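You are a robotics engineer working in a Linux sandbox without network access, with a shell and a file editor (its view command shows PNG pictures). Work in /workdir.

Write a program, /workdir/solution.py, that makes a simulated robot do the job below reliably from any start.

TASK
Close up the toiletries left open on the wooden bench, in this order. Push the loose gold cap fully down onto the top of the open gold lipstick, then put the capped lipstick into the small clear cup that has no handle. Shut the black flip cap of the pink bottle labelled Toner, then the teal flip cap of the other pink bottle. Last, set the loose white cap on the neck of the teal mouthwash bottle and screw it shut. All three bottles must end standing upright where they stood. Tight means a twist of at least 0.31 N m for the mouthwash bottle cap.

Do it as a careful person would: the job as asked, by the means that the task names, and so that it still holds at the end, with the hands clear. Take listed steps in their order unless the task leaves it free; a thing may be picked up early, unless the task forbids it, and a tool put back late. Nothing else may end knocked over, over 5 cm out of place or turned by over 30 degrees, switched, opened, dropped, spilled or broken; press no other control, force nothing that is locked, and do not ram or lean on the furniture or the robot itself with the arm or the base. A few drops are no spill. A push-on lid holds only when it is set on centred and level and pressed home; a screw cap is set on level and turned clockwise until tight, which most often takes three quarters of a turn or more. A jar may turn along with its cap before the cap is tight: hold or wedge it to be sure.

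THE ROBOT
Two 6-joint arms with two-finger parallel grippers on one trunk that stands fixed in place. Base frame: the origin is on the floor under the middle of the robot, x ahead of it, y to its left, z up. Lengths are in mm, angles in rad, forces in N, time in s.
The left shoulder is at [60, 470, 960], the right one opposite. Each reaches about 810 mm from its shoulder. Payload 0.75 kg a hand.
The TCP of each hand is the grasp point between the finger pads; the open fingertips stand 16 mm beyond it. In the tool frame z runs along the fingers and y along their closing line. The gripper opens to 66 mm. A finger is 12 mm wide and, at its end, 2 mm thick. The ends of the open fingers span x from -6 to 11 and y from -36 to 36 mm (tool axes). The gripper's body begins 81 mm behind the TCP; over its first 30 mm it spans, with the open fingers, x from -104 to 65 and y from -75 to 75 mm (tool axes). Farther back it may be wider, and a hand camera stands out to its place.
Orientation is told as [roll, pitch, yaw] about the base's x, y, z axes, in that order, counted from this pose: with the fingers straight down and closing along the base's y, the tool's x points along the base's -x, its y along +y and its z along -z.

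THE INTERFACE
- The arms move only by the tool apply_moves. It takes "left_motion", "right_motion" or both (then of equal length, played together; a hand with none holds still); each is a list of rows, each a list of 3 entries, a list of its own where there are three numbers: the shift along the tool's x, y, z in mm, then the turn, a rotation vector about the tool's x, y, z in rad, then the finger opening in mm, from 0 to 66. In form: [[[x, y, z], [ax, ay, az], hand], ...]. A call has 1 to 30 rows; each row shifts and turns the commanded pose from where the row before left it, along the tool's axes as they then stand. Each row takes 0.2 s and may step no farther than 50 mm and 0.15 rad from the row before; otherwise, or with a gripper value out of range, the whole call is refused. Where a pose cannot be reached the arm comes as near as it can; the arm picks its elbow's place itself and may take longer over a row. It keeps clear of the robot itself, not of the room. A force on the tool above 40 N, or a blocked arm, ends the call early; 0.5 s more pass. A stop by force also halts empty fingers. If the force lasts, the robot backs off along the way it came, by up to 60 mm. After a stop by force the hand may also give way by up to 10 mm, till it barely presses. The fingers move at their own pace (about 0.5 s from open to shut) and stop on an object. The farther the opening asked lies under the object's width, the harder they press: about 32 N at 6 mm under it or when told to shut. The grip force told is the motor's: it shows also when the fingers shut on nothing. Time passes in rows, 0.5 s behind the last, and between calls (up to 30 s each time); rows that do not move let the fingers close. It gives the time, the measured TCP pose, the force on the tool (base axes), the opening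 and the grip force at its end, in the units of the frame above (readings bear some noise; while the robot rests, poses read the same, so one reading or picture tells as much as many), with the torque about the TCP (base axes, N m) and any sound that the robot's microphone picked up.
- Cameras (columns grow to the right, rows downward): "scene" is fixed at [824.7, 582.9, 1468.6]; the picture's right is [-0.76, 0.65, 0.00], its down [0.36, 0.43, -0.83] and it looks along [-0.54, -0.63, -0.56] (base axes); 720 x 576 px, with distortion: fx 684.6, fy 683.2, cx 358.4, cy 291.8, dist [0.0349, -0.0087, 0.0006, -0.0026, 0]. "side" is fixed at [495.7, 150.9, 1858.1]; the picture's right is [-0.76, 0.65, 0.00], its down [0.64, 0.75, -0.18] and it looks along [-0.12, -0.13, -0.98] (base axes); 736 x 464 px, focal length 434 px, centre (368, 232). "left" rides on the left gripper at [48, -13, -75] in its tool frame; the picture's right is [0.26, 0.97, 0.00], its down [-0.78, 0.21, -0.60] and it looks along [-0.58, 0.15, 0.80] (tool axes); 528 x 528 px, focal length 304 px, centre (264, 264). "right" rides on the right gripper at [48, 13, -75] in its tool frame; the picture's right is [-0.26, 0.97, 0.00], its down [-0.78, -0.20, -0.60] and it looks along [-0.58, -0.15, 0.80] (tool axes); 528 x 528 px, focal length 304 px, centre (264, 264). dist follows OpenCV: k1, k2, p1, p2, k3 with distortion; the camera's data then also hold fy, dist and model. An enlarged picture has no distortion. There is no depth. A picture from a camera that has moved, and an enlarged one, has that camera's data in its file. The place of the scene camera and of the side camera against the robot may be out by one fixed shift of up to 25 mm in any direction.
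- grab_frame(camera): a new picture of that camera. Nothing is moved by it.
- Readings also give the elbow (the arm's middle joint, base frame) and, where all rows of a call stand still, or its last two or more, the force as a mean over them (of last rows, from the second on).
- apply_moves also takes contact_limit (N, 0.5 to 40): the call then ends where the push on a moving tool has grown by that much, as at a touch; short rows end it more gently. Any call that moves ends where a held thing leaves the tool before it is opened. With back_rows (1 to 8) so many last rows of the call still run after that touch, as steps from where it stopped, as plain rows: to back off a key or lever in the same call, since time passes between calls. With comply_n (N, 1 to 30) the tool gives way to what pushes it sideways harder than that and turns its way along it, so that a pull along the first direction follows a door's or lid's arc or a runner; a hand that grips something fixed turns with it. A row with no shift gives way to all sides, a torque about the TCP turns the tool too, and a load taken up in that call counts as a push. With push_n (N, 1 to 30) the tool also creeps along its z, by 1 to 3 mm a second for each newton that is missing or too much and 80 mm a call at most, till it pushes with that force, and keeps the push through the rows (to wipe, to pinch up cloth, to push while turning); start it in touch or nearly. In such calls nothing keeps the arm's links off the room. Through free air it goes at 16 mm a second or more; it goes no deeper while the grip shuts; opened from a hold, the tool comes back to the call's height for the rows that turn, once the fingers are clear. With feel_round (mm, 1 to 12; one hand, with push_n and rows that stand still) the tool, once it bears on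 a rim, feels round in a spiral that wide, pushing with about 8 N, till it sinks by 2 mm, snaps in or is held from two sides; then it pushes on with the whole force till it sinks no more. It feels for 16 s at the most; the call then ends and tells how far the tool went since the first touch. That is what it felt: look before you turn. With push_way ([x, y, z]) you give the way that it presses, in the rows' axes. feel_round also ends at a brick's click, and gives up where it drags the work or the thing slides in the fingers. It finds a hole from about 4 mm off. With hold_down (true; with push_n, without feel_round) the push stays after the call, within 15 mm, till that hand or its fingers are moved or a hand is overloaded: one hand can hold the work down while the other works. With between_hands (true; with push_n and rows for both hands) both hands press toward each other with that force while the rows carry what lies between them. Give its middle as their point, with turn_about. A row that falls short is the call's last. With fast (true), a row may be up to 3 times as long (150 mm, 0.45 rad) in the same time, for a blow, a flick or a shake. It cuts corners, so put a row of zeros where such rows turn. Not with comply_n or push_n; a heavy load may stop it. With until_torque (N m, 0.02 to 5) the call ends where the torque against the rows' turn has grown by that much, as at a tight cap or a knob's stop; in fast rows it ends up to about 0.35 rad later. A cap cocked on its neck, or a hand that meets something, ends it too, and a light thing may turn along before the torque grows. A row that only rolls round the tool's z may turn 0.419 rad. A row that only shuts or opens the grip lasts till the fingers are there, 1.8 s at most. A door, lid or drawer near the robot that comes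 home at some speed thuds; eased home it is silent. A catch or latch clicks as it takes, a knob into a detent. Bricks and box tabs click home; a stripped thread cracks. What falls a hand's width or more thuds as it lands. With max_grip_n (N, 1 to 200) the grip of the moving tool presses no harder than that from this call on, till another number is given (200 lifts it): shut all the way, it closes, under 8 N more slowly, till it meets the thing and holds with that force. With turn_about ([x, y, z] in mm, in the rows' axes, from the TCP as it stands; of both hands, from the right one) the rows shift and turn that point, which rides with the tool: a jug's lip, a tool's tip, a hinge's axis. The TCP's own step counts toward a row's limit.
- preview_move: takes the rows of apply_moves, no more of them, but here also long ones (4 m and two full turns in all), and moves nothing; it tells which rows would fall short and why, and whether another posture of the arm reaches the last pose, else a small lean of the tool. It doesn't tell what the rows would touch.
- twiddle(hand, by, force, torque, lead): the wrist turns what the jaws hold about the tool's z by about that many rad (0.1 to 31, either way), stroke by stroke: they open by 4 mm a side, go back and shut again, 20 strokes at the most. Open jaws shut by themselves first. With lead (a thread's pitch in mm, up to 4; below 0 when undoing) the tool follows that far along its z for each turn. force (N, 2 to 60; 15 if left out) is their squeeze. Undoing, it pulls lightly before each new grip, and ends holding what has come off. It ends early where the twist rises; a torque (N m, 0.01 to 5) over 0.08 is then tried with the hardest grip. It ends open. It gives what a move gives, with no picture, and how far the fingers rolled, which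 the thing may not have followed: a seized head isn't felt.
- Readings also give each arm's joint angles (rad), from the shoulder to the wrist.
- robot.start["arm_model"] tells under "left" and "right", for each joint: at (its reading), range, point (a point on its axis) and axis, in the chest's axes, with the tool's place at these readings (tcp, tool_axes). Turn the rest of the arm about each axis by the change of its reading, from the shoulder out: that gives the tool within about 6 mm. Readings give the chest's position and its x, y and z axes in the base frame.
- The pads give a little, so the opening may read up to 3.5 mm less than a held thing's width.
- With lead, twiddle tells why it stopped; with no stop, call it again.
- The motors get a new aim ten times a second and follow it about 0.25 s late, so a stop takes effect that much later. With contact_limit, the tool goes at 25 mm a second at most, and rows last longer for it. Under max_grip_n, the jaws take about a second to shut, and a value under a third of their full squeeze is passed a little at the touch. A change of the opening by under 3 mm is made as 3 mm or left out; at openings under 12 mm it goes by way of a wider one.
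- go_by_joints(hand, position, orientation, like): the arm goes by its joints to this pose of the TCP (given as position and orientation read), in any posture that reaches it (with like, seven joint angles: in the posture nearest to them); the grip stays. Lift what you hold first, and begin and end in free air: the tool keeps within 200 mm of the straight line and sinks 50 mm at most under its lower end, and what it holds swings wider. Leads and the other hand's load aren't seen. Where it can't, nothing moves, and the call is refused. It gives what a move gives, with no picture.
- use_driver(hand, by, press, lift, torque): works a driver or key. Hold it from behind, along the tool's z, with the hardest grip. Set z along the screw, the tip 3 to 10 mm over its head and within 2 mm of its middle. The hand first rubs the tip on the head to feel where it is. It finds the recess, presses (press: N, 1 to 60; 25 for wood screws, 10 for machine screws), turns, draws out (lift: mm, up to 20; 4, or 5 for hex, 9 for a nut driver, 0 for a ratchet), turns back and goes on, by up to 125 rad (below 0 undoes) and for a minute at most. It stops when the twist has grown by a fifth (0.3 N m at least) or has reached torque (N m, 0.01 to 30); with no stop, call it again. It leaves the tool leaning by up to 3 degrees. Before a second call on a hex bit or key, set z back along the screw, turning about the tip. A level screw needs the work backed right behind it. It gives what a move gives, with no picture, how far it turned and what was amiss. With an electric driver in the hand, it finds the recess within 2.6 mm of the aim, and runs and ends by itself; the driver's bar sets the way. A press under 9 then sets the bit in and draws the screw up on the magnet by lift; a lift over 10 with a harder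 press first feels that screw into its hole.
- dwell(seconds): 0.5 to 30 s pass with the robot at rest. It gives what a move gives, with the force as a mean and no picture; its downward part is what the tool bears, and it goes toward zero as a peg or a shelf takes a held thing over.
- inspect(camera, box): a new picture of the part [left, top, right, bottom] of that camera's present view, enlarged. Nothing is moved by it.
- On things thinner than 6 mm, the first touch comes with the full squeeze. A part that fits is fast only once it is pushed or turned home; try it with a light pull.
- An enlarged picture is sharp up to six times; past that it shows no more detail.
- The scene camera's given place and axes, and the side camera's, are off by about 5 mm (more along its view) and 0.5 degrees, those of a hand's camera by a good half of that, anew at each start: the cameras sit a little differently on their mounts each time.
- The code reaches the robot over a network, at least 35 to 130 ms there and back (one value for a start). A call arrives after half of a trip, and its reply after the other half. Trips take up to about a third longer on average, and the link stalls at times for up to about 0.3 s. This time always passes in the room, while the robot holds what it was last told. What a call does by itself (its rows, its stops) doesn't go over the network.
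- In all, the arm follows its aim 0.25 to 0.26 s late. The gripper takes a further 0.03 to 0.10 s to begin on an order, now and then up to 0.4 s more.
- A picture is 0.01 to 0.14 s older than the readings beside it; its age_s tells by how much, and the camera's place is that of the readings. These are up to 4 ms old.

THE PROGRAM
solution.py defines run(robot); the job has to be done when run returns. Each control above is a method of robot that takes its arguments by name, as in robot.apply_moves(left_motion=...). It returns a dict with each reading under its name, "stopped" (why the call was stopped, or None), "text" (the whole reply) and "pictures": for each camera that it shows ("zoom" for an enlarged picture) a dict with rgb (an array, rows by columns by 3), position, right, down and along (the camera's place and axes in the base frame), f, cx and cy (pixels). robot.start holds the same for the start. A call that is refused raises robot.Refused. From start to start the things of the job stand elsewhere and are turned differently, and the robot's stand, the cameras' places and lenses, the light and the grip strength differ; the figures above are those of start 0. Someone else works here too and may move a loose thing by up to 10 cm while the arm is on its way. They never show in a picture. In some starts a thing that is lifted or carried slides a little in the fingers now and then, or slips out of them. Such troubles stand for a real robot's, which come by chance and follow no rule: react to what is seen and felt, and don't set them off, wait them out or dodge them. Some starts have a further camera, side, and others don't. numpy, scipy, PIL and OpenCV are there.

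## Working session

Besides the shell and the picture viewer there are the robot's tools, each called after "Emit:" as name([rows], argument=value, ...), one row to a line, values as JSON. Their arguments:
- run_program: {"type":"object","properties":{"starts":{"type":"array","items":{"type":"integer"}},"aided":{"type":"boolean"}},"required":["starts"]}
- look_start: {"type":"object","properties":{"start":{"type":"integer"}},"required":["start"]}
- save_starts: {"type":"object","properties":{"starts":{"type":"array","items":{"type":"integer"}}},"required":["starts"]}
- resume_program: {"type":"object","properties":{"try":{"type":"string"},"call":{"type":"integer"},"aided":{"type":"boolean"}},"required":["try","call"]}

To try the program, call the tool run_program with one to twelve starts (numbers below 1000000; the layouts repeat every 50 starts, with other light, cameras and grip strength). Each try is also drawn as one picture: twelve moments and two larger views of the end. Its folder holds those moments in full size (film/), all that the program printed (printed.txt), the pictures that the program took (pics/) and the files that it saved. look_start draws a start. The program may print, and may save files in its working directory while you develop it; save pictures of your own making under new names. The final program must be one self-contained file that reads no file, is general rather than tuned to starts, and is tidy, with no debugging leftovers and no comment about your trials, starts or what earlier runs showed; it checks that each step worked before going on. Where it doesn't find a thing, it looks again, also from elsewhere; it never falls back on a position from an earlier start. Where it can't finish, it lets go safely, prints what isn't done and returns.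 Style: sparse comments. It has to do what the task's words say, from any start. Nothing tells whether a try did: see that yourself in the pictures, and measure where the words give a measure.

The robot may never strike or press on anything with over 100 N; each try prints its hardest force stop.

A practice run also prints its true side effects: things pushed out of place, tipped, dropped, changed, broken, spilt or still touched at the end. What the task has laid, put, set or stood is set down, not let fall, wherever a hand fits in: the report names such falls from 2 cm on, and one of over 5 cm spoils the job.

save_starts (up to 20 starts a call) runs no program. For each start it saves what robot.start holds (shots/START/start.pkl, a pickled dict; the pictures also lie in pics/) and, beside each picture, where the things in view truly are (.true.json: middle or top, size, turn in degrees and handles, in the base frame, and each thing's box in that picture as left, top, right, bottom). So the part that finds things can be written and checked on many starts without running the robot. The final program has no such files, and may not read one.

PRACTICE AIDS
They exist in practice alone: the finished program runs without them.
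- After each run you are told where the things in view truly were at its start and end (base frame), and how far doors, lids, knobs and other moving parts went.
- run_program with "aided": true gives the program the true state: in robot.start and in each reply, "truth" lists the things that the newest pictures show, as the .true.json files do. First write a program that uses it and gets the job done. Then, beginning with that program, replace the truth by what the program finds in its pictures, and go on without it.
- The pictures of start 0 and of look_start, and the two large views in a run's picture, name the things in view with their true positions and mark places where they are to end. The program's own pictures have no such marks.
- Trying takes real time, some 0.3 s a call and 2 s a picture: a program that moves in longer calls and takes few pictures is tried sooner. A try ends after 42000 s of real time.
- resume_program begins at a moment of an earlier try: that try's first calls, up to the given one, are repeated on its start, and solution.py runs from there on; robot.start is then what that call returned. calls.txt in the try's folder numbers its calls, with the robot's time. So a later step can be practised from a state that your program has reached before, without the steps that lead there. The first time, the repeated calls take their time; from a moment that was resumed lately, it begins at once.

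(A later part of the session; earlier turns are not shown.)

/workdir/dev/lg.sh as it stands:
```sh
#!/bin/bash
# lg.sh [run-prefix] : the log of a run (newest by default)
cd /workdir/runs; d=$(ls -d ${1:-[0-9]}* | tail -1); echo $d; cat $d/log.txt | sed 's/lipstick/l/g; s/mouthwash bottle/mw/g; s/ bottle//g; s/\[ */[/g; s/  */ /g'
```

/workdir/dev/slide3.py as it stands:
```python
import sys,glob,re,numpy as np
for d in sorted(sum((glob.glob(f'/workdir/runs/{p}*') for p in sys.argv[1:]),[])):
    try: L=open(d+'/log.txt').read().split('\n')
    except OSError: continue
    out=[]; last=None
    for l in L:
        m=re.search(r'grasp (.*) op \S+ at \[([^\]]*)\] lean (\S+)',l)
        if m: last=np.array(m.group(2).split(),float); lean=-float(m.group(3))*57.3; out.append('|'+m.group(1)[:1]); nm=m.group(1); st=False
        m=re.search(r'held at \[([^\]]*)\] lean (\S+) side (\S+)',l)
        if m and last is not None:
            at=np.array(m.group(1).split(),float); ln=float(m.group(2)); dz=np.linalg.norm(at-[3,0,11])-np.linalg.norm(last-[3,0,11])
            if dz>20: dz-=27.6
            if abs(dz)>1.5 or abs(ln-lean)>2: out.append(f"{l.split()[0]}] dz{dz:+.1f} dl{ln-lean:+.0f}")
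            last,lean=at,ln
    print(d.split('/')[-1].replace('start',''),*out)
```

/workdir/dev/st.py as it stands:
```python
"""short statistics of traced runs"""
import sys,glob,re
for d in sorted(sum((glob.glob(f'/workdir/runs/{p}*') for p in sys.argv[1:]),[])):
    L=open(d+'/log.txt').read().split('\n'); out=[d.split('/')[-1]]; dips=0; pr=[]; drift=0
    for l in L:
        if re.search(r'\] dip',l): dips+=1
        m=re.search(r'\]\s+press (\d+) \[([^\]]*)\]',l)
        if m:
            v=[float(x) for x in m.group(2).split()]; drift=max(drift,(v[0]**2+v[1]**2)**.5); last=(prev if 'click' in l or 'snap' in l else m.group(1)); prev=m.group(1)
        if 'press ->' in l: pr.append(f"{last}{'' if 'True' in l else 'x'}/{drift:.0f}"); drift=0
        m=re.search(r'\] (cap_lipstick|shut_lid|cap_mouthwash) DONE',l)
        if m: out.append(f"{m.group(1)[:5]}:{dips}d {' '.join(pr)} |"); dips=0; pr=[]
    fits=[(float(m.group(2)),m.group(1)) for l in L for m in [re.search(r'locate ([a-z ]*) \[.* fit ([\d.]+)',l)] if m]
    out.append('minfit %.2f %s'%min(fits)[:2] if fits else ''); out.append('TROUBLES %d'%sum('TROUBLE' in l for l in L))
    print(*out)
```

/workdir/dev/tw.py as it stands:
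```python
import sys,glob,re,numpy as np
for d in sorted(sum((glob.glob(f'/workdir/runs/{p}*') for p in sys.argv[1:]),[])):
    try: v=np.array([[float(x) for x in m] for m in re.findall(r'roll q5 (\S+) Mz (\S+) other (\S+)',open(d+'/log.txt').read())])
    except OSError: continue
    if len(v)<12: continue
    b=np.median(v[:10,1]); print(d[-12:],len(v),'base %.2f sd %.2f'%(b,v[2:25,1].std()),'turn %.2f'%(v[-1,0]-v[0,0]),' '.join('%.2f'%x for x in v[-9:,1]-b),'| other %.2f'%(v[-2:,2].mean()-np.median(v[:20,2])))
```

Emit:
run_program(starts=[8007,91208,12309,77710,450011,333312,5563,20265], aided=true)

```text
start 8007: the program ran to its end; ended at 476 s after 265 calls; force stops 0; side effects: none; picture: runs/036_start8007/film.png
truly, at the start (base frame, mm): lipstick middle [520.0, 127.0, 884.0], turned -97.0 degrees; rinsing cup middle [490.0, 329.0, 898.0], turned -34.0 degrees; toner bottle lid middle [563.0, -20.0, 1009.0], turned to 100.0 degrees (shut 0.0, open 150.0); cleanser bottle lid middle [496.0, -250.0, 1016.0], turned to 100.0 degrees (shut 0.0, open 150.0); mouthwash bottle middle [434.0, -147.0, 934.0], turned -56.0 degrees; lipstick cap middle [420.0, 170.0, 873.0], turned 90.0 degrees; mouthwash bottle cap middle [380.0, -240.0, 858.0], turned 90.0 degrees; cleanser bottle middle [520.0, -250.0, 924.0], turned 90.0 degrees; toner bottle middle [540.0, -20.0, 921.0], turned -90.0 degrees; bath thermometer power button middle [585.0, 122.0, 865.0], slid to -0.0 (shut 0.0, open 2.0); bath thermometer middle [585.0, 40.0, 857.0], turned -90.0 degrees
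truly, at the end (base frame, mm): lipstick middle [499.0, 327.0, 889.0], turned -79.0 degrees; rinsing cup middle [490.0, 329.0, 898.0], turned -34.0 degrees; toner bottle lid middle [539.0, -20.0, 995.0], turned to -0.0 degrees (shut 0.0, open 150.0); cleanser bottle lid middle [520.0, -250.0, 1002.0], turned to -0.0 degrees (shut 0.0, open 150.0); mouthwash bottle middle [432.0, -152.0, 934.0], turned -56.0 degrees; lipstick cap middle [499.0, 327.0, 906.0], turned 111.0 degrees; mouthwash bottle cap middle [432.0, -152.0, 1014.0], turned -138.0 degrees; cleanser bottle middle [520.0, -250.0, 924.0], turned 90.0 degrees; blusher brush middle [600.0, -390.0, 863.0], turned 95.0 degrees; bangle middle [620.0, 460.0, 853.0], turned 90.0 degrees; bangle middle [620.0, 385.0, 853.0], turned 90.0 degrees; rechargeable battery middle [600.0, -627.0, 857.0], turned 90.0 degrees
truly, parts that move: toner bottle lid turns from 0 (shut) to 150 (open) degrees: 100 at the start, -0 to 100 on the way, -0 at the end; cleanser bottle lid turns from 0 (shut) to 150 (open) degrees: 100 at the start, -0 to 100 on the way, -0 at the end; bath thermometer power button slides from 0 (shut) to 2 (open) mm: -0 at the start, -0 to -0 on the way, -0 at the end; wax heater dial turns from 0 (shut) to 140 (open) degrees: 0 at the start, 0 to 0 on the way, 0 at the end; label printer print button slides from 0 (shut) to 2 (open) mm: -0 at the start, -0 to -0 on the way, -0 at the end; steriliser box start button slides from 0 (shut) to 2 (open) mm: -0 at the start, -0 to -0 on the way, -0 at the end; brush washer power button slides from 0 (shut) to 2 (open) mm: -0 at the start, -0 to -0 on the way, -0 at the end; steriliser box lid turns from 0 (shut) to 105 (open) degrees: -0 at the start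, -0 to -0 on the way, -0 at the end
All done.

start 91208: the program ran to its end; ended at 573 s after 310 calls; force stops 0; side effects: none; picture: runs/036_start91208/film.png
truly, at the start (base frame, mm): lipstick middle [445.0, -22.0, 884.0], turned -132.0 degrees; rinsing cup middle [528.0, 340.0, 898.0], turned 132.0 degrees; toner bottle lid middle [613.0, -20.0, 1009.0], turned to 100.0 degrees (shut 0.0, open 150.0); cleanser bottle lid middle [546.0, -250.0, 1016.0], turned to 100.0 degrees (shut 0.0, open 150.0); mouthwash bottle middle [486.0, -149.0, 934.0], turned 82.0 degrees; mouthwash bottle cap middle [430.0, -240.0, 858.0], turned 90.0 degrees; lipstick cap middle [470.0, 170.0, 873.0], turned 90.0 degrees; cleanser bottle middle [570.0, -250.0, 924.0], turned 90.0 degrees; toner bottle middle [590.0, -20.0, 921.0], turned -90.0 degrees
truly, at the end (base frame, mm): lipstick middle [542.0, 332.0, 889.0], turned -93.0 degrees; rinsing cup middle [528.0, 340.0, 898.0], turned 132.0 degrees; toner bottle lid middle [589.0, -20.0, 995.0], turned to -0.0 degrees (shut 0.0, open 150.0); cleanser bottle lid middle [571.0, -250.0, 1002.0], turned to 0.0 degrees (shut 0.0, open 150.0); mouthwash bottle middle [484.0, -149.0, 934.0], turned 84.0 degrees; lipstick cap middle [542.0, 332.0, 906.0], turned 114.0 degrees; mouthwash bottle cap middle [484.0, -149.0, 1014.0], turned -139.0 degrees; cleanser bottle middle [570.0, -250.0, 925.0], turned 90.0 degrees
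truly, parts that move: toner bottle lid turns from 0 (shut) to 150 (open) degrees: 100 at the start, -0 to 100 on the way, -0 at the end; cleanser bottle lid turns from 0 (shut) to 150 (open) degrees: 100 at the start, 0 to 100 on the way, 0 at the end; bath thermometer power button slides from 0 (shut) to 2 (open) mm: -0 at the start, -0 to -0 on the way, -0 at the end; wax heater dial turns from 0 (shut) to 140 (open) degrees: 0 at the start, 0 to 0 on the way, 0 at the end; label printer print button slides from 0 (shut) to 2 (open) mm: -0 at the start, -0 to -0 on the way, -0 at the end; steriliser box start button slides from 0 (shut) to 2 (open) mm: -0 at the start, -0 to -0 on the way, -0 at the end; ultrasonic cleaner start button slides from 0 (shut) to 2 (open) mm: -0 at the start, -0 to -0 on the way, -0 at the end; brush washer power button slides from 0 (shut) to 2 (open) mm: -0 at the start, -0 to -0 on the way, -0 at the end
All done.

start 12309: the program ran to its end; ended at 720 s after 429 calls; force stops 0; side effects: none; picture: runs/036_start12309/film.png
truly, at the start (base frame, mm): lipstick middle [444.0, 74.0, 884.0], turned -89.0 degrees; rinsing cup middle [502.0, 292.0, 898.0], turned -2.0 degrees; toner bottle lid middle [613.0, -70.0, 1009.0], turned to 100.0 degrees (shut 0.0, open 150.0); cleanser bottle lid middle [546.0, -300.0, 1016.0], turned to 100.0 degrees (shut 0.0, open 150.0); mouthwash bottle middle [476.0, -50.0, 934.0], turned -67.0 degrees; mouthwash bottle cap middle [430.0, -290.0, 858.0], turned 90.0 degrees; bangle middle [670.0, 410.0, 853.0], turned 90.0 degrees; press-on nail stand middle [680.0, 550.0, 861.0], turned -90.0 degrees; toner bottle middle [590.0, -70.0, 921.0], turned -90.0 degrees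; bangle middle [670.0, 335.0, 853.0], turned 90.0 degrees; cleanser bottle middle [570.0, -300.0, 924.0], turned 90.0 degrees; lipstick cap middle [470.0, 120.0, 873.0], turned 90.0 degrees; press-on nail stand middle [680.0, 680.0, 861.0], turned -90.0 degrees
truly, at the end (base frame, mm): lipstick middle [504.0, 290.0, 889.0], turned -65.0 degrees; rinsing cup middle [502.0, 292.0, 898.0], turned -2.0 degrees; toner bottle lid middle [589.0, -70.0, 995.0], turned to -0.0 degrees (shut 0.0, open 150.0); cleanser bottle lid middle [571.0, -300.0, 1002.0], turned to -0.0 degrees (shut 0.0, open 150.0); mouthwash bottle middle [473.0, -51.0, 934.0], turned -66.0 degrees; lipstick cap middle [504.0, 290.0, 906.0], turned 142.0 degrees; cleanser bottle middle [570.0, -300.0, 925.0], turned 90.0 degrees
truly, parts that move: toner bottle lid turns from 0 (shut) to 150 (open) degrees: 100 at the start, -0 to 100 on the way, -0 at the end; cleanser bottle lid turns from 0 (shut) to 150 (open) degrees: 100 at the start, -0 to 100 on the way, -0 at the end; bath thermometer power button slides from 0 (shut) to 2 (open) mm: -0 at the start, -0 to -0 on the way, -0 at the end; wax heater dial turns from 0 (shut) to 140 (open) degrees: 0 at the start, 0 to 0 on the way, 0 at the end; label printer print button slides from 0 (shut) to 2 (open) mm: -0 at the start, -0 to -0 on the way, -0 at the end; steriliser box start button slides from 0 (shut) to 2 (open) mm: -0 at the start, -0 to -0 on the way, -0 at the end; brush washer power button slides from 0 (shut) to 2 (open) mm: -0 at the start, -0 to -0 on the way, -0 at the end; steriliser box lid turns from 0 (shut) to 105 (open) degrees: -0 at the start, -0 to -0 on the way, -0 at the end
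All done.

start 77710: the program ran to its end; ended at 497 s after 279 calls; force stops 0; side effects: none; picture: runs/036_start77710/film.png
truly, at the start (base frame, mm): lipstick middle [400.0, 108.0, 884.0], turned 150.0 degrees; rinsing cup middle [461.0, 410.0, 898.0], turned -14.0 degrees; toner bottle lid middle [563.0, 30.0, 1009.0], turned to 100.0 degrees (shut 0.0, open 150.0); cleanser bottle lid middle [496.0, -200.0, 1016.0], turned to 100.0 degrees (shut 0.0, open 150.0); mouthwash bottle middle [407.0, -110.0, 934.0], turned 95.0 degrees; mouthwash bottle cap middle [380.0, -190.0, 858.0], turned 90.0 degrees; lipstick cap middle [420.0, 220.0, 873.0], turned 90.0 degrees; cleanser bottle middle [520.0, -200.0, 924.0], turned 90.0 degrees; toner bottle middle [540.0, 30.0, 921.0], turned -90.0 degrees; bath thermometer power button middle [585.0, 172.0, 865.0], slid to -0.0 (shut 0.0, open 2.0); bath thermometer middle [585.0, 90.0, 857.0], turned -90.0 degrees
truly, at the end (base frame, mm): lipstick middle [462.0, 418.0, 889.0], turned -169.0 degrees; rinsing cup middle [461.0, 410.0, 898.0], turned -14.0 degrees; toner bottle lid middle [539.0, 30.0, 995.0], turned to 0.0 degrees (shut 0.0, open 150.0); cleanser bottle lid middle [521.0, -200.0, 1002.0], turned to -0.0 degrees (shut 0.0, open 150.0); mouthwash bottle middle [405.0, -110.0, 934.0], turned 95.0 degrees; lipstick cap middle [462.0, 418.0, 906.0], turned 120.0 degrees; mouthwash bottle cap middle [405.0, -110.0, 1014.0], turned 180.0 degrees; cleanser bottle middle [520.0, -200.0, 925.0], turned 90.0 degrees; rechargeable battery middle [600.0, -577.0, 857.0], turned 90.0 degrees; rechargeable battery middle [600.0, -603.0, 857.0], turned 90.0 degrees; bangle middle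 [620.0, 510.0, 853.0], turned 90.0 degrees; bangle middle [620.0, 435.0, 853.0], turned 90.0 degrees; blusher brush middle [600.0, -340.0, 863.0], turned 95.0 degrees; rechargeable battery middle [600.0, -629.0, 857.0], turned 90.0 degrees
truly, parts that move: toner bottle lid turns from 0 (shut) to 150 (open) degrees: 100 at the start, 0 to 100 on the way, 0 at the end; cleanser bottle lid turns from 0 (shut) to 150 (open) degrees: 100 at the start, -0 to 100 on the way, -0 at the end; bath thermometer power button slides from 0 (shut) to 2 (open) mm: -0 at the start, -0 to -0 on the way, -0 at the end; wax heater dial turns from 0 (shut) to 140 (open) degrees: 0 at the start, 0 to 0 on the way, 0 at the end; label printer print button slides from 0 (shut) to 2 (open) mm: -0 at the start, -0 to -0 on the way, -0 at the end; steriliser box start button slides from 0 (shut) to 2 (open) mm: -0 at the start, -0 to -0 on the way, -0 at the end; brush washer power button slides from 0 (shut) to 2 (open) mm: -0 at the start, -0 to -0 on the way, -0 at the end; steriliser box lid turns from 0 (shut) to 105 (open) degrees: -0 at the start, -0 to -0 on the way, -0 at the end
All done.

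start 450011: the program ran to its end; ended at 820 s after 447 calls; force stops 0; side effects: none; picture: runs/036_start450011/film.png
truly, at the start (base frame, mm): lipstick middle [361.0, 4.0, 884.0], turned -48.0 degrees; rinsing cup middle [390.0, 279.0, 898.0], turned 91.0 degrees; toner bottle lid middle [563.0, -20.0, 1009.0], turned to 100.0 degrees (shut 0.0, open 150.0); cleanser bottle lid middle [496.0, -250.0, 1016.0], turned to 100.0 degrees (shut 0.0, open 150.0); mouthwash bottle middle [440.0, 4.0, 934.0], turned -75.0 degrees; lipstick cap middle [420.0, 170.0, 873.0], turned 90.0 degrees; mouthwash bottle cap middle [380.0, -240.0, 858.0], turned 90.0 degrees; toner bottle middle [540.0, -20.0, 921.0], turned -90.0 degrees; cleanser bottle middle [520.0, -250.0, 924.0], turned 90.0 degrees; bath thermometer power button middle [585.0, 122.0, 865.0], slid to -0.0 (shut 0.0, open 2.0); bath thermometer middle [585.0, 40.0, 857.0], turned -90.0 degrees
truly, at the end (base frame, mm): lipstick middle [397.0, 275.0, 889.0], turned -44.0 degrees; rinsing cup middle [390.0, 279.0, 898.0], turned 91.0 degrees; toner bottle lid middle [539.0, -20.0, 995.0], turned to -0.0 degrees (shut 0.0, open 150.0); cleanser bottle lid middle [521.0, -250.0, 1002.0], turned to -0.0 degrees (shut 0.0, open 150.0); mouthwash bottle middle [439.0, 5.0, 934.0], turned -79.0 degrees; lipstick cap middle [397.0, 275.0, 906.0], turned 88.0 degrees; cleanser bottle middle [520.0, -250.0, 924.0], turned 90.0 degrees; blusher brush middle [600.0, -390.0, 863.0], turned 95.0 degrees; bangle middle [620.0, 460.0, 853.0], turned 90.0 degrees; bangle middle [620.0, 385.0, 853.0], turned 90.0 degrees; rechargeable battery middle [600.0, -627.0, 857.0], turned 90.0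 degrees
truly, parts that move: toner bottle lid turns from 0 (shut) to 150 (open) degrees: 100 at the start, -0 to 100 on the way, -0 at the end; cleanser bottle lid turns from 0 (shut) to 150 (open) degrees: 100 at the start, -0 to 100 on the way, -0 at the end; bath thermometer power button slides from 0 (shut) to 2 (open) mm: -0 at the start, -0 to -0 on the way, -0 at the end; wax heater dial turns from 0 (shut) to 140 (open) degrees: 0 at the start, 0 to 0 on the way, 0 at the end; label printer print button slides from 0 (shut) to 2 (open) mm: -0 at the start, -0 to -0 on the way, -0 at the end; steriliser box start button slides from 0 (shut) to 2 (open) mm: -0 at the start, -0 to -0 on the way, -0 at the end; brush washer power button slides from 0 (shut) to 2 (open) mm: -0 at the start, -0 to -0 on the way, -0 at the end; steriliser box lid turns from 0 (shut) to 105 (open) degrees: -0 at the start, -0 to -0 on the way, -0 at the end
All done.

start 333312: the program ran to its end; ended at 474 s after 258 calls; force stops 0; side effects: none; picture: runs/036_start333312/film.png
truly, at the start (base frame, mm): lipstick middle [447.0, 49.0, 884.0], turned -5.0 degrees; rinsing cup middle [525.0, 352.0, 898.0], turned -124.0 degrees; toner bottle lid middle [563.0, -20.0, 1009.0], turned to 100.0 degrees (shut 0.0, open 150.0); cleanser bottle lid middle [496.0, -250.0, 1016.0], turned to 100.0 degrees (shut 0.0, open 150.0); mouthwash bottle middle [378.0, -70.0, 934.0], turned 61.0 degrees; mouthwash bottle cap middle [380.0, -240.0, 858.0], turned 90.0 degrees; lipstick cap middle [420.0, 170.0, 873.0], turned 90.0 degrees; cleanser bottle middle [520.0, -250.0, 924.0], turned 90.0 degrees; toner bottle middle [540.0, -20.0, 921.0], turned -90.0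 degrees; nail buffer middle [610.0, -160.0, 861.0], turned 82.0 degrees; bath thermometer power button middle [585.0, 122.0, 865.0], slid to -0.0 (shut 0.0, open 2.0); bath thermometer middle [585.0, 40.0, 857.0], turned -90.0 degrees; blusher brush middle [600.0, -390.0, 863.0], turned 95.0 degrees
truly, at the end (base frame, mm): lipstick middle [534.0, 350.0, 889.0], turned 28.0 degrees; rinsing cup middle [525.0, 352.0, 898.0], turned -123.0 degrees; toner bottle lid middle [539.0, -20.0, 995.0], turned to -0.0 degrees (shut 0.0, open 150.0); cleanser bottle lid middle [521.0, -250.0, 1002.0], turned to -0.0 degrees (shut 0.0, open 150.0); mouthwash bottle middle [377.0, -72.0, 934.0], turned 60.0 degrees; lipstick cap middle [534.0, 350.0, 906.0], turned 116.0 degrees; cleanser bottle middle [520.0, -250.0, 925.0], turned 90.0 degrees; blusher brush middle [600.0, -390.0, 863.0], turned 95.0 degrees; mouthwash bottle cap middle [377.0, -72.0, 1014.0], turned -151.0 degrees; bangle middle [620.0, 460.0, 853.0], turned 90.0 degrees; bangle middle [620.0, 385.0, 853.0], turned 90.0 degrees; rechargeable battery middle [600.0, -627.0, 857.0], turned 90.0 degrees
truly, parts that move: toner bottle lid turns from 0 (shut) to 150 (open) degrees: 100 at the start, -0 to 100 on the way, -0 at the end; cleanser bottle lid turns from 0 (shut) to 150 (open) degrees: 100 at the start, -0 to 100 on the way, -0 at the end; bath thermometer power button slides from 0 (shut) to 2 (open) mm: -0 at the start, -0 to -0 on the way, -0 at the end; wax heater dial turns from 0 (shut) to 140 (open) degrees: 0 at the start, 0 to 0 on the way, 0 at the end; label printer print button slides from 0 (shut) to 2 (open) mm: -0 at the start, -0 to -0 on the way, -0 at the end; steriliser box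 start button slides from 0 (shut) to 2 (open) mm: -0 at the start, -0 to -0 on the way, -0 at the end; brush washer power button slides from 0 (shut) to 2 (open) mm: -0 at the start, -0 to -0 on the way, -0 at the end; steriliser box lid turns from 0 (shut) to 105 (open) degrees: -0 at the start, -0 to -0 on the way, -0 at the end
All done.

start 5563: the program ran to its end; ended at 506 s after 285 calls; force stops 0; side effects: none; picture: runs/036_start5563/film.png
truly, at the start (base frame, mm): lipstick middle [507.0, 47.0, 884.0], turned 22.0 degrees; rinsing cup middle [512.0, 239.0, 898.0], turned 94.0 degrees; toner bottle lid middle [563.0, -20.0, 1009.0], turned to 100.0 degrees (shut 0.0, open 150.0); cleanser bottle lid middle [496.0, -250.0, 1016.0], turned to 100.0 degrees (shut 0.0, open 150.0); mouthwash bottle middle [479.0, -113.0, 934.0], turned 113.0 degrees; lipstick cap middle [420.0, 170.0, 873.0], turned 90.0 degrees; mouthwash bottle cap middle [380.0, -240.0, 858.0], turned 90.0 degrees; cleanser bottle middle [520.0, -250.0, 924.0], turned 90.0 degrees; toner bottle middle [540.0, -20.0, 921.0], turned -90.0 degrees; bath thermometer power button middle [585.0, 122.0, 865.0], slid to -0.0 (shut 0.0, open 2.0); bath thermometer middle [585.0, 40.0, 857.0], turned -90.0 degrees
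truly, at the end (base frame, mm): lipstick middle [525.0, 234.0, 889.0], turned 38.0 degrees; rinsing cup middle [512.0, 239.0, 898.0], turned 94.0 degrees; toner bottle lid middle [539.0, -20.0, 995.0], turned to -0.0 degrees (shut 0.0, open 150.0); cleanser bottle lid middle [520.0, -250.0, 1002.0], turned to -0.0 degrees (shut 0.0, open 150.0); mouthwash bottle middle [482.0, -115.0, 934.0], turned 113.0 degrees; cleanser bottle middle [520.0, -250.0, 925.0], turned 90.0 degrees; lipstick cap middle [525.0, 234.0, 906.0], turned 102.0 degrees; mouthwash bottle cap middle [482.0, -115.0, 1014.0], turned -161.0 degrees; blusher brush middle [600.0, -390.0, 863.0], turned 95.0 degrees; bangle middle [620.0, 460.0, 853.0], turned 90.0 degrees; bangle middle [620.0, 385.0, 853.0], turned 90.0 degrees; rechargeable battery middle [600.0, -627.0, 857.0], turned 90.0 degrees
truly, parts that move: toner bottle lid turns from 0 (shut) to 150 (open) degrees: 100 at the start, -0 to 100 on the way, -0 at the end; cleanser bottle lid turns from 0 (shut) to 150 (open) degrees: 100 at the start, -0 to 100 on the way, -0 at the end; bath thermometer power button slides from 0 (shut) to 2 (open) mm: -0 at the start, -0 to -0 on the way, -0 at the end; wax heater dial turns from 0 (shut) to 140 (open) degrees: 0 at the start, 0 to 0 on the way, 0 at the end; label printer print button slides from 0 (shut) to 2 (open) mm: -0 at the start, -0 to -0 on the way, -0 at the end; steriliser box start button slides from 0 (shut) to 2 (open) mm: -0 at the start, -0 to -0 on the way, -0 at the end; brush washer power button slides from 0 (shut) to 2 (open) mm: -0 at the start, -0 to -0 on the way, -0 at the end; steriliser box lid turns from 0 (shut) to 105 (open) degrees: -0 at the start, -0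 to -0 on the way, -0 at the end
All done.

start 20265: the program ran to its end; ended at 581 s after 304 calls; force stops 0; side effects: none; picture: runs/036_start20265/film.png
truly, at the start (base frame, mm): lipstick middle [387.0, 170.0, 884.0], turned -37.0 degrees; rinsing cup middle [512.0, 280.0, 898.0], turned 122.0 degrees; toner bottle lid middle [613.0, -20.0, 1009.0], turned to 100.0 degrees (shut 0.0, open 150.0); cleanser bottle lid middle [546.0, -250.0, 1016.0], turned to 100.0 degrees (shut 0.0, open 150.0); mouthwash bottle middle [563.0, -173.0, 934.0], turned 49.0 degrees; mouthwash bottle cap middle [430.0, -240.0, 858.0], turned 90.0 degrees; lipstick cap middle [470.0, 170.0, 873.0], turned 90.0 degrees; cleanser bottle middle [570.0, -250.0, 924.0], turned 90.0 degrees; toner bottle middle [590.0, -20.0, 921.0], turned -90.0 degrees
truly, at the end (base frame, mm): lipstick middle [514.0, 280.0, 889.0], turned -18.0 degrees; rinsing cup middle [512.0, 280.0, 898.0], turned 122.0 degrees; toner bottle lid middle [589.0, -20.0, 995.0], turned to -0.0 degrees (shut 0.0, open 150.0); cleanser bottle lid middle [570.0, -250.0, 1002.0], turned to -0.0 degrees (shut 0.0, open 150.0); mouthwash bottle middle [563.0, -170.0, 934.0], turned 47.0 degrees; lipstick cap middle [514.0, 280.0, 906.0], turned 104.0 degrees; cleanser bottle middle [570.0, -250.0, 925.0], turned 90.0 degrees; mouthwash bottle cap middle [563.0, -170.0, 1014.0], turned -176.0 degrees
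truly, parts that move: toner bottle lid turns from 0 (shut) to 150 (open) degrees: 100 at the start, -0 to 100 on the way, -0 at the end; cleanser bottle lid turns from 0 (shut) to 150 (open) degrees: 100 at the start, -0 to 100 on the way, -0 at the end; bath thermometer power button slides from 0 (shut) to 2 (open) mm: -0 at the start, -0 to -0 on the way, -0 at the end; wax heater dial turns from 0 (shut) to 140 (open) degrees: 0 at the start, 0 to 0 on the way, 0 at the end; label printer print button slides from 0 (shut) to 2 (open) mm: -0 at the start, -0 to -0 on the way, -0 at the end; steriliser box start button slides from 0 (shut) to 2 (open) mm: -0 at the start, -0 to -0 on the way, -0 at the end; ultrasonic cleaner start button slides from 0 (shut) to 2 (open) mm: -0 at the start, -0 to -0 on the way, -0 at the end; brush washer power button slides from 0 (shut) to 2 (open) mm: -0 at the start, -0 to -0 on the way, -0 at the end
All done.
```

```bash
cd /workdir/dev; python st.py 036; python tw.py 036; python slide3.py 036; for d in /workdir/runs/036*; do grep -o "mouthwash\|mw b cap \[[^]]*\][^;]*" $d/log.txt | grep "mw b cap" | tail -1; done
```

```text
036_start12309 cap_l:1d 7/1 | shut_:1d 5/3 | shut_:1d 7/1 | cap_m:4d 4x/0 | minfit 0.54 mouthwash bottle TROUBLES 0
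036_start20265 cap_l:1d 9/1 | shut_:1d 7/2 | shut_:1d 15/2 | cap_m:1d 4x/0 | minfit 0.54 mouthwash bottle TROUBLES 0
036_start333312 cap_l:1d 9/2 | shut_:1d 9/3 | shut_:1d 7/2 | cap_m:1d 4x/0 | minfit 0.55 mouthwash bottle TROUBLES 0
036_start450011 cap_l:1d 5/1 | shut_:1d 5/2 | shut_:1d 9/1 | cap_m:14d 4x/1 | minfit 0.56 mouthwash bottle TROUBLES 0
036_start5563 cap_l:1d 3/1 | shut_:1d 9/3 | shut_:1d 13/1 | cap_m:1d 4x/0 | minfit 0.62 mouthwash bottle TROUBLES 0
036_start77710 cap_l:1d 5/1 | shut_:1d 3/2 | shut_:1d 7/1 | cap_m:1d 4x/0 | minfit 0.58 mouthwash bottle TROUBLES 0
036_start8007 cap_l:1d 3/0 | shut_:1d 5/1 | shut_:1d 17/2 | cap_m:1d 4x/0 | minfit 0.58 mouthwash bottle TROUBLES 0
036_start91208 cap_l:1d 9/2 | shut_:1d 11/4 | shut_:1d 13/4 | cap_m:1d 4x/1 | minfit 0.57 mouthwash bottle TROUBLES 0
6_start12309 109 base 0.04 sd 0.03 turn 4.09 0.06 0.03 -0.00 0.04 0.23 0.26 0.34 0.40 0.41 | other -0.42
6_start20265 39 base 0.06 sd 0.03 turn 4.58 0.16 0.24 0.27 0.31 0.40 0.40 0.24 0.36 0.44 | other -0.51
_start333312 33 base 0.08 sd 0.03 turn 4.36 -0.02 -0.04 0.01 -0.02 0.03 -0.01 0.09 0.30 0.44 | other -0.24
_start450011 39 base 0.06 sd 0.02 turn 4.58 0.13 0.22 0.26 0.28 0.32 0.36 0.37 0.40 0.42 | other -0.39
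36_start5563 34 base 0.04 sd 0.02 turn 4.33 0.04 -0.03 0.04 0.00 0.03 0.17 0.28 0.31 0.44 | other -0.23
6_start77710 38 base 0.08 sd 0.02 turn 4.52 -0.01 0.11 0.30 0.29 0.30 0.39 0.34 0.40 0.43 | other -0.39
36_start8007 35 base 0.08 sd 0.02 turn 4.37 0.02 -0.01 0.01 -0.04 0.13 0.27 0.30 0.30 0.42 | other -0.34
6_start91208 36 base 0.06 sd 0.03 turn 4.42 0.04 0.03 -0.01 0.13 0.23 0.29 0.35 0.40 0.41 | other -0.15
036_12309 |l |m |m
036_20265 |l [85] dz+3.7 dl+0 |m |m
036_333312 |l |m |m
036_450011 |l |m |m
036_5563 |l |m |m
036_77710 |l |m |m
036_8007 |l |m [170] dz+2.7 dl+1 |m
036_91208 |l |m |m
mw b cap [ 473  -51 1014]
mw b cap [ 563 -171 1014]
mw b cap [ 377  -72 1014]
mw b cap [ 439    5 1014]
mw b cap [ 481 -115 1014] t1
mw b cap [ 405 -110 1014]
mw b cap [ 432 -152 1014]
mw b cap [ 483 -150 1014]
```

```bash
cd /workdir/dev; ./lg.sh 036_start450011 | sed -n '/grasp mw cap/,/cap_mouthwash DONE/p' | grep -E "grasp|locate|dip|press" | cut -c1-200 | head -40; ./lg.sh 036_start12309 | sed -n '/grasp mw cap/,/cap_mouthwash DONE/p' | grep -E "grasp|locate|dip|press" | cut -c1-200;
```

```text
[168 345] grasp mw cap op 28.1 at [8.9 -0. 19.7] lean 0.54 
[172 352] locate mw [437.4 4.8] moved [1.4 0.4] err [-2.6 0.8 0.1] fit 0.82 seen True | held at [10.2 -0.2 17.7] lean -30.9 side 0.6 err [-2.3 1.4 0. ] 
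[180 366] locate mw [437.3 4.6] moved [-0.1 -0.2] err [-2.7 0.6 0.1] fit 0.78 seen True | held at [10.2 -0.3 17.7] lean -31.1 side 1.0 err [-3. 0.4 0. ] 
[191 388] dip 13.1 at [437. 4.7 168. ] T: mw b cap [441 6 1026] t1
[196 393] locate mw [437.3 4.6] moved [-0. -0.] err [-2.7 0.6 0.1] fit 0.75 seen True | held at [10.2 -0.3 17.7] lean -31.2 side 1.1 err [-3.2 1.1 -0.1] 
[200 403] dip 14.4 at [438.1 4.8 168.1] T: mw b cap [442 6 1026] t1
[205 409] locate mw [437.4 4.6] moved [0.1 0. ] err [-2.6 0.6 0.1] fit 0.76 seen True | held at [10.2 -0.2 17.8] lean -31.4 side 1.0 err [-2.4 0.6 -0.2] 
[211 423] dip 14.6 at [438.9 5.7 167.9] T: mw b cap [443 6 1026] t1
[216 429] locate mw [437.3 4.9] moved [-0.1 0.2] err [-2.7 0.9 0.1] fit 0.76 seen True | held at [10.2 -0.2 17.7] lean -31.4 side 1.1 err [-3. 1.1 -0.3] 
[220 439] dip 12.1 at [437.6 5.9 168. ] T: mw b cap [441 7 1026] t1
[226 446] locate mw [437.2 4.8] moved [-0.1 -0.1] err [-2.8 0.8 0.1] fit 0.75 seen True | held at [10. -0.2 18. ] lean -31.3 side 0.8 err [-2.1 1.1 -0.7] 
[230 457] dip 12.3 at [437.9 3.7 167.5] T: mw b cap [442 4 1026] t1
[236 464] locate mw [437.4 4.8] moved [0.2 0. ] err [-2.6 0.8 0.1] fit 0.77 seen True | held at [10.2 -0.2 17.7] lean -31.4 side 0.8 err [-3.1 1.2 0. ] 
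[240 475] dip 12.5 at [437.5 5.3 168.1] T: mw b cap [441 6 1026] t1
[244 478] locate mw [437.4 4.5] moved [-0. -0.3] err [-2.6 0.5 0.1] fit 0.75 seen True | held at [10.1 -0.2 17.9] lean -31.5 side 1.1 err [-2.5 0.7 0. ] 
[246 486] dip 10.7 at [438.5 5.6 168.1] T: mw b cap [442 6 1026] t1
[252 492] locate mw [437.4 4.8] moved [0. 0.3] err [-2.6 0.8 0. ] fit 0.76 seen True | held at [10. -0.3 17.9] lean -31.3 side 1.1 err [-2. 1.1 -0. ] 
[256 503] dip 15.7 at [437.8 3.6 167.9] T: mw b cap [442 4 1026] t1
[265 515] locate mw [437.2 4.7] moved [-0.2 -0. ] err [-2.8 0.7 -0. ] fit 0.75 seen True | held at [10.2 -0.3 17.6] lean -31.3 side 1.1 err [-2.6 1.2 0. ] 
[267 524] dip 12.3 at [439.3 6.1 168.9] T: mw b cap [443 7 1026] t1
[271 528] locate mw [437.3 4.8] moved [0.1 0.1] err [-2.7 0.8 0. ] fit 0.75 seen True | held at [10. -0.2 17.9] lean -30.8 side 0.8 err [-3.2 0.6 -0. ] 
[281 548] dip 14.6 at [436.4 4.9 168.5] T: mw b cap [440 5 1026] t1
[285 552] locate mw [437.3 4.6] moved [-0. -0.2] err [-2.7 0.6 -0. ] fit 0.78 seen True | held at [10.3 -0.3 17.5] lean -31.2 side 1.0 err [-3.4 0.7 -0.2] 
[295 573] dip 15.2 at [436.9 5.2 168.4] T: mw b cap [441 6 1026] t1
[300 578] locate mw [437.6 4.7] moved [0.3 0.1] err [-2.4 0.7 -0. ] fit 0.78 seen True | held at [10.2 -0.3 17.7] lean -31.2 side 0.9 err [-2.8 1. -0.3] 
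[303 588] dip 14.6 at [437.9 4.4 168. ] T: mw b cap [442 5 1026] t1
[308 593] locate mw [437.5 4.7] moved [-0.1 -0. ] err [-2.5 0.7 -0. ] fit 0.75 seen True | held at [10.1 -0.2 17.8] lean -31.2 side 0.8 err [-2.9 0.4 0.2] 
[320 616] dip 13.8 at [439.5 4.8 167.7] T: mw b cap [443 5 1026] t1
[330 630] locate mw [437.4 4.7] moved [-0.1 0. ] err [-2.6 0.7 -0. ] fit 0.75 seen True | held at [10.2 -0.3 17.6] lean -31.7 side 1.0 err [-2.9 0.4 0.1] 
[340 651] dip 14.3 at [437.3 3.2 158.7] T: mw b cap [441 4 1017]
[340 651] press 2 [0. 0. 0.2] F [-2.2 -3. -3.3] op 28.1 [] 
[341 652] press 4 [-0.9 0.4 0.1] F [-7.8 -9.1 2.7] op 28.1 [] 
[343 654] press -> False [-1.5 0.5 0.1] 
[348 659] locate mw cap [437.1 4.2] moved [1.2 1.8] err [-2.9 0.2 -0.6] fit 0.86 seen True 
[177 347] grasp mw cap op 28.5 at [8.2 0. 19.3] lean 0.54 
[181 354] locate mw [479.1 -44.7] moved [0.3 0.3] err [3.1 5.3 0.8] fit 0.82 seen True | held at [8.3 -0.2 19.2] lean -30.6 side 0.2 err [2.7 5.1 1.2] 
[187 363] locate mw [479. -44.8] moved [-0.1 -0.1] err [3. 5.2 0.8] fit 0.75 seen True | held at [8.3 -0.2 19.2] lean -30.5 side 0.4 err [3. 5.3 1.3] 
[199 386] dip 10.7 at [479.7 -45. 167.7] T: mw b cap [477 -50 1026]
[204 392] locate mw [479.7 -44.3] moved [0.7 0.5] err [3.7 5.7 0.8] fit 0.76 seen True | held at [8.4 -0.2 19.1] lean -30.6 side 0.2 err [2.9 5.4 1.2] 
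[206 398] dip 15.6 at [481. -43.6 168.3] T: mw b cap [478 -49 1026] t1
[214 408] locate mw [479. -44.6] moved [-0.7 -0.3] err [3. 5.4 0.8] fit 0.75 seen True | held at [8.3 -0.2 19.2] lean -30.6 side 0.5 err [2.9 5. 0.8] 
[218 419] dip 11.5 at [480.7 -43.1 167.9] T: mw b cap [478 -48 1026] t1
[222 422] locate mw [479.1 -44.7] moved [0.1 -0. ] err [3.1 5.3 0.8] fit 0.75 seen True | held at [8.3 -0.2 19.2] lean -30.7 side 0.3 err [3.4 4.9 1.4] 
[229 437] dip 11.7 at [479.8 -44.3 159.7] T: mw b cap [477 -49 1018] t2
[229 437] press 2 [0. 0. 1.2] F [3.9 4.8 1.1] op 28.5 [] 
[230 438] press 4 [0. -0.2 -0. ] F [12.1 12.3 16.9] op 28.5 [] 
[232 440] press -> False [-0.2 -0.3 0. ] 
[237 445] locate mw cap [476.7 -45.4] moved [-3. -0.7] err [2.7 4.6 1.3] fit 0.83 seen True 
```

```bash
cd /workdir/dev; ./lg.sh 036_start12309 | sed -n '/cap_mouthwash DONE/,$p' | awk '/roll/{n++; if(n%7!=1 && $0!~/T:/) next} {print}' | cut -c1-170
```

```text
[237 445] cap_mouthwash DONE ========== 
[238 452] travel r to [310.1 -469.9 290. ] miss [0.2 1. 2.9] ang 0.8 
[238 452] plan_hold left [array([476.7, -45.4, 850.8]), array([436.7, -125.4, 850.8])] 
[242 461] travel l to [476.7 -45.4 90. ] miss [1.2 0.2 -0.2] ang 0.2 T: bangle [670 335 853]
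[244 461] locate mw [476.2 -44.9] moved [-0.5 0.5] err [2.2 5.1 0.8] fit 0.54 seen False 
[246 466] settle l to [476.2 -44.9 90. ] miss [-0.6 -0. -1.3] ang 0.4 
[247 470] glide l to [476.2 -44.9 90. ] miss [1. 0.4 -1.2] ang 0.6 
[248 471] grasp mw op 55.7 at [90.2 -0. 25. ] lean 1.34 
[249 473] glide l to [476.9 -44.3 10. ] miss [2.4 -0.3 -1.6] ang 0.5 T: mw b [476 -51 943] t1; mw b cap [475 -50 1025] t1
[250 475] glide l to [476.9 -44.3 10. ] miss [3. -0.5 -0.3] ang 0.8 
[251 476] glide l to [476.9 -44.3 10. ] miss [3. -0.6 0.7] ang 0.8 T: mw b [475 -51 945] t1; mw b cap [475 -50 1027] t1
[252 478] glide l to [476.9 -44.3 10. ] miss [2.8 -1. 0.6] ang 0.6 
[253 483] glide l to [436.7 -125.4 10. ] miss [3.4 0.5 5.8] ang 1.0 T: mw b [435 -132 950] t1; mw b cap [433 -131 1033] t1
[257 490] settle l to [436.7 -125.4 7. ] miss [0.2 -0.3 0.1] ang 0.5 T: mw b [433 -131 941] t1; mw b cap [432 -132 1024] t1
[258 492] glide l to [436.7 -125.4 0. ] miss [-0.6 0.3 1.5] ang 0.3 T: mw b [433 -130 936]; mw b cap [433 -129 1018]
[259 493] carry DONE ========== T: mw b [433 -129 934]
[262 501] travel r to [436. -124. 194.1] miss [0.1 -0.1 0.8] ang 0.2 
[264 501] locate mw cap [436.4 -123.8] moved [0.4 0.2] err [4.4 4.2 0.4] fit 0.94 seen True 
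[265 506] glide r to [436.4 -123.8 167.5] miss [0.2 0.2 0.6] ang 0.1 
[266 507] settle r to [436.4 -123.8 164.5] miss [0.3 0.1 -0.7] ang 0.1 
[268 509] roll q5 -2.40 Mz 0.01 other -0.03 op 28.2 [436.6 -123.6 1015. ] 
[275 516] roll q5 -1.42 Mz 0.08 other -0.01 op 28.2 [437. -123.6 1016.2] 
[282 523] roll q5 -0.44 Mz 0.03 other 0.04 op 28.2 [436.3 -123.6 1017. ] 
[287 528] roll q5 0.26 Mz -0.01 other 0.07 op 28.2 [437. -123.8 1018.8] T: mw b cap [433 -129 1021]
[289 530] roll q5 0.54 Mz 0.0 other -0.01 op 27.8 [436.7 -123.2 1017.5] T: mw b cap [433 -128 1019] t1
[296 537] roll q5 1.52 Mz 0.02 other 0.05 op 27.8 [436.8 -123.4 1018.4] 
[299 540] roll q5 1.94 Mz 0.04 other 0.03 op 27.8 [437.4 -123.2 1019. ] T: mw b cap [433 -127 1021]
[303 544] roll q5 2.50 Mz 0.04 other 0.02 op 27.8 [437.2 -123.1 1018.8] 
[306 548] release op 44.8 T: mw b cap [432 -128 1017]
[318 575] settle r to [436.4 -123.8 162.5] miss [0.9 -0.7 -1.8] ang 0.2 
[324 581] roll q5 -1.84 Mz 0.01 other -0.05 op 28.2 [437.7 -123.9 1013.2] 
[331 587] roll q5 -0.86 Mz 0.06 other -0.03 op 28.2 [437.8 -124.2 1013.6] 
[335 591] roll q5 -0.30 Mz 0.03 other -0.05 op 28.2 [437.5 -124. 1013.8] T: mw b cap [434 -127 1018]
[338 594] roll q5 0.11 Mz 0.02 other 0.02 op 28.2 [437.3 -123.8 1013.8] 
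[345 601] roll q5 1.10 Mz 0.06 other 0.0 op 28.2 [436.5 -123.3 1013.3] 
[352 608] roll q5 2.08 Mz 0.03 other 0.0 op 28.2 [436.9 -123. 1013.9] 
[353 609] roll q5 2.22 Mz 0.02 other 0.05 op 28.2 [436.5 -123.1 1014. ] T: mw b cap [432 -129 1018]
[358 614] release op 45.1 
[360 622] roll q5 -2.36 Mz -0.02 other -0.01 op 45.1 [437.8 -122.7 1014.1] T: mw b cap [432 -129 1016]
[370 641] settle r to [436.4 -123.8 162.5] miss [-1.2 -0.4 -0.4] ang 0.3 
[372 643] roll q5 -2.41 Mz 0.08 other -0.03 op 28.2 [435.1 -124.5 1014.5] T: mw b [431 -129 936]; mw b cap [432 -129 1018]
[373 644] roll q5 -2.26 Mz 0.08 other 0.03 op 28.2 [435. -124.5 1014.8] 
[380 650] roll q5 -1.29 Mz 0.07 other 0.0 op 28.2 [435.5 -123.9 1014.8] 
[387 657] roll q5 -0.30 Mz 0.03 other -0.01 op 28.2 [435.8 -124.3 1014.6] 
[394 664] roll q5 0.68 Mz 0.06 other -0.08 op 28.2 [436.2 -124.4 1014.1] 
[397 667] roll q5 1.10 Mz 0.07 other -0.08 op 27.8 [436.3 -124.8 1014.2] T: mw b [431 -129 938]
[401 671] roll q5 1.55 Mz 0.3 other -0.31 op 28.2 [436.4 -124.9 1014.2] 
[406 676] release op 44.8 
[406 676] tighten DONE ========== 
[407 678] rise 30 op 44.8 T: mw b cap [432 -129 1016]
[408 682] travel r to [310.1 -469.9 290. ] miss [-0.7 2.3 -2. ] ang 0.3 T: mw b [431 -129 935]
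[409 684] glide l to [434.5 -123.5 10.8] miss [-0.3 0.1 -3.7] ang 0.2 T: mw b [432 -128 942]; mw b cap [432 -128 1021]
[410 686] glide l to [434.5 -123.5 10.8] miss [1.8 -0.3 0.1] ang 0.8 T: mw b [431 -130 945] t1; mw b cap [431 -130 1025] t1
[411 687] glide l to [434.5 -123.5 10.8] miss [1.4 0.7 -0.2] ang 0.6 T: mw b cap [432 -128 1025]
[412 689] glide l to [434.5 -123.5 10.8] miss [1. -0.2 -0.4] ang 0.4 
[413 694] glide l to [476.7 -45.4 9.9] miss [2.7 0.5 -0.7] ang 0.7 T: mw b [476 -52 944] t1; mw b cap [475 -51 1023] t1
[415 697] settle l to [476.7 -45.4 6.9] miss [1. -0.2 0.9] ang 0.2 T: mw b [475 -51 942]
[416 699] glide l to [476.7 -45.4 -0.1] miss [1.2 -0.3 3.3] ang 0.6 T: mw b [475 -51 938] t1; mw b cap [474 -50 1017] t1
[417 700] carry DONE ========== T: mw b [474 -51 936]
[419 702] release op 65.6 T: mw b [473 -51 934]; mw b cap [473 -51 1014]
[420 707] glide l to [477. -45.8 88.7] miss [-3.1 -0.8 -9.1] ang 1.1 
[422 707] locate mw [478.7 -48. ] moved [3.2 -2.7] err [5.7 3. 0.9] fit 0.55 seen False 
[422 707] screw_mouthwash DONE ========== 
[424 710] release op 65.6 
[427 718] travel l to [310.1 470.1 290. ] miss [-2.6 -0.2 0.9] ang 0.7 T: bangle [670 410 853]
[429 720] release op 57.0 
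[429 720] let_go DONE ========== 
[429 720] END 
```

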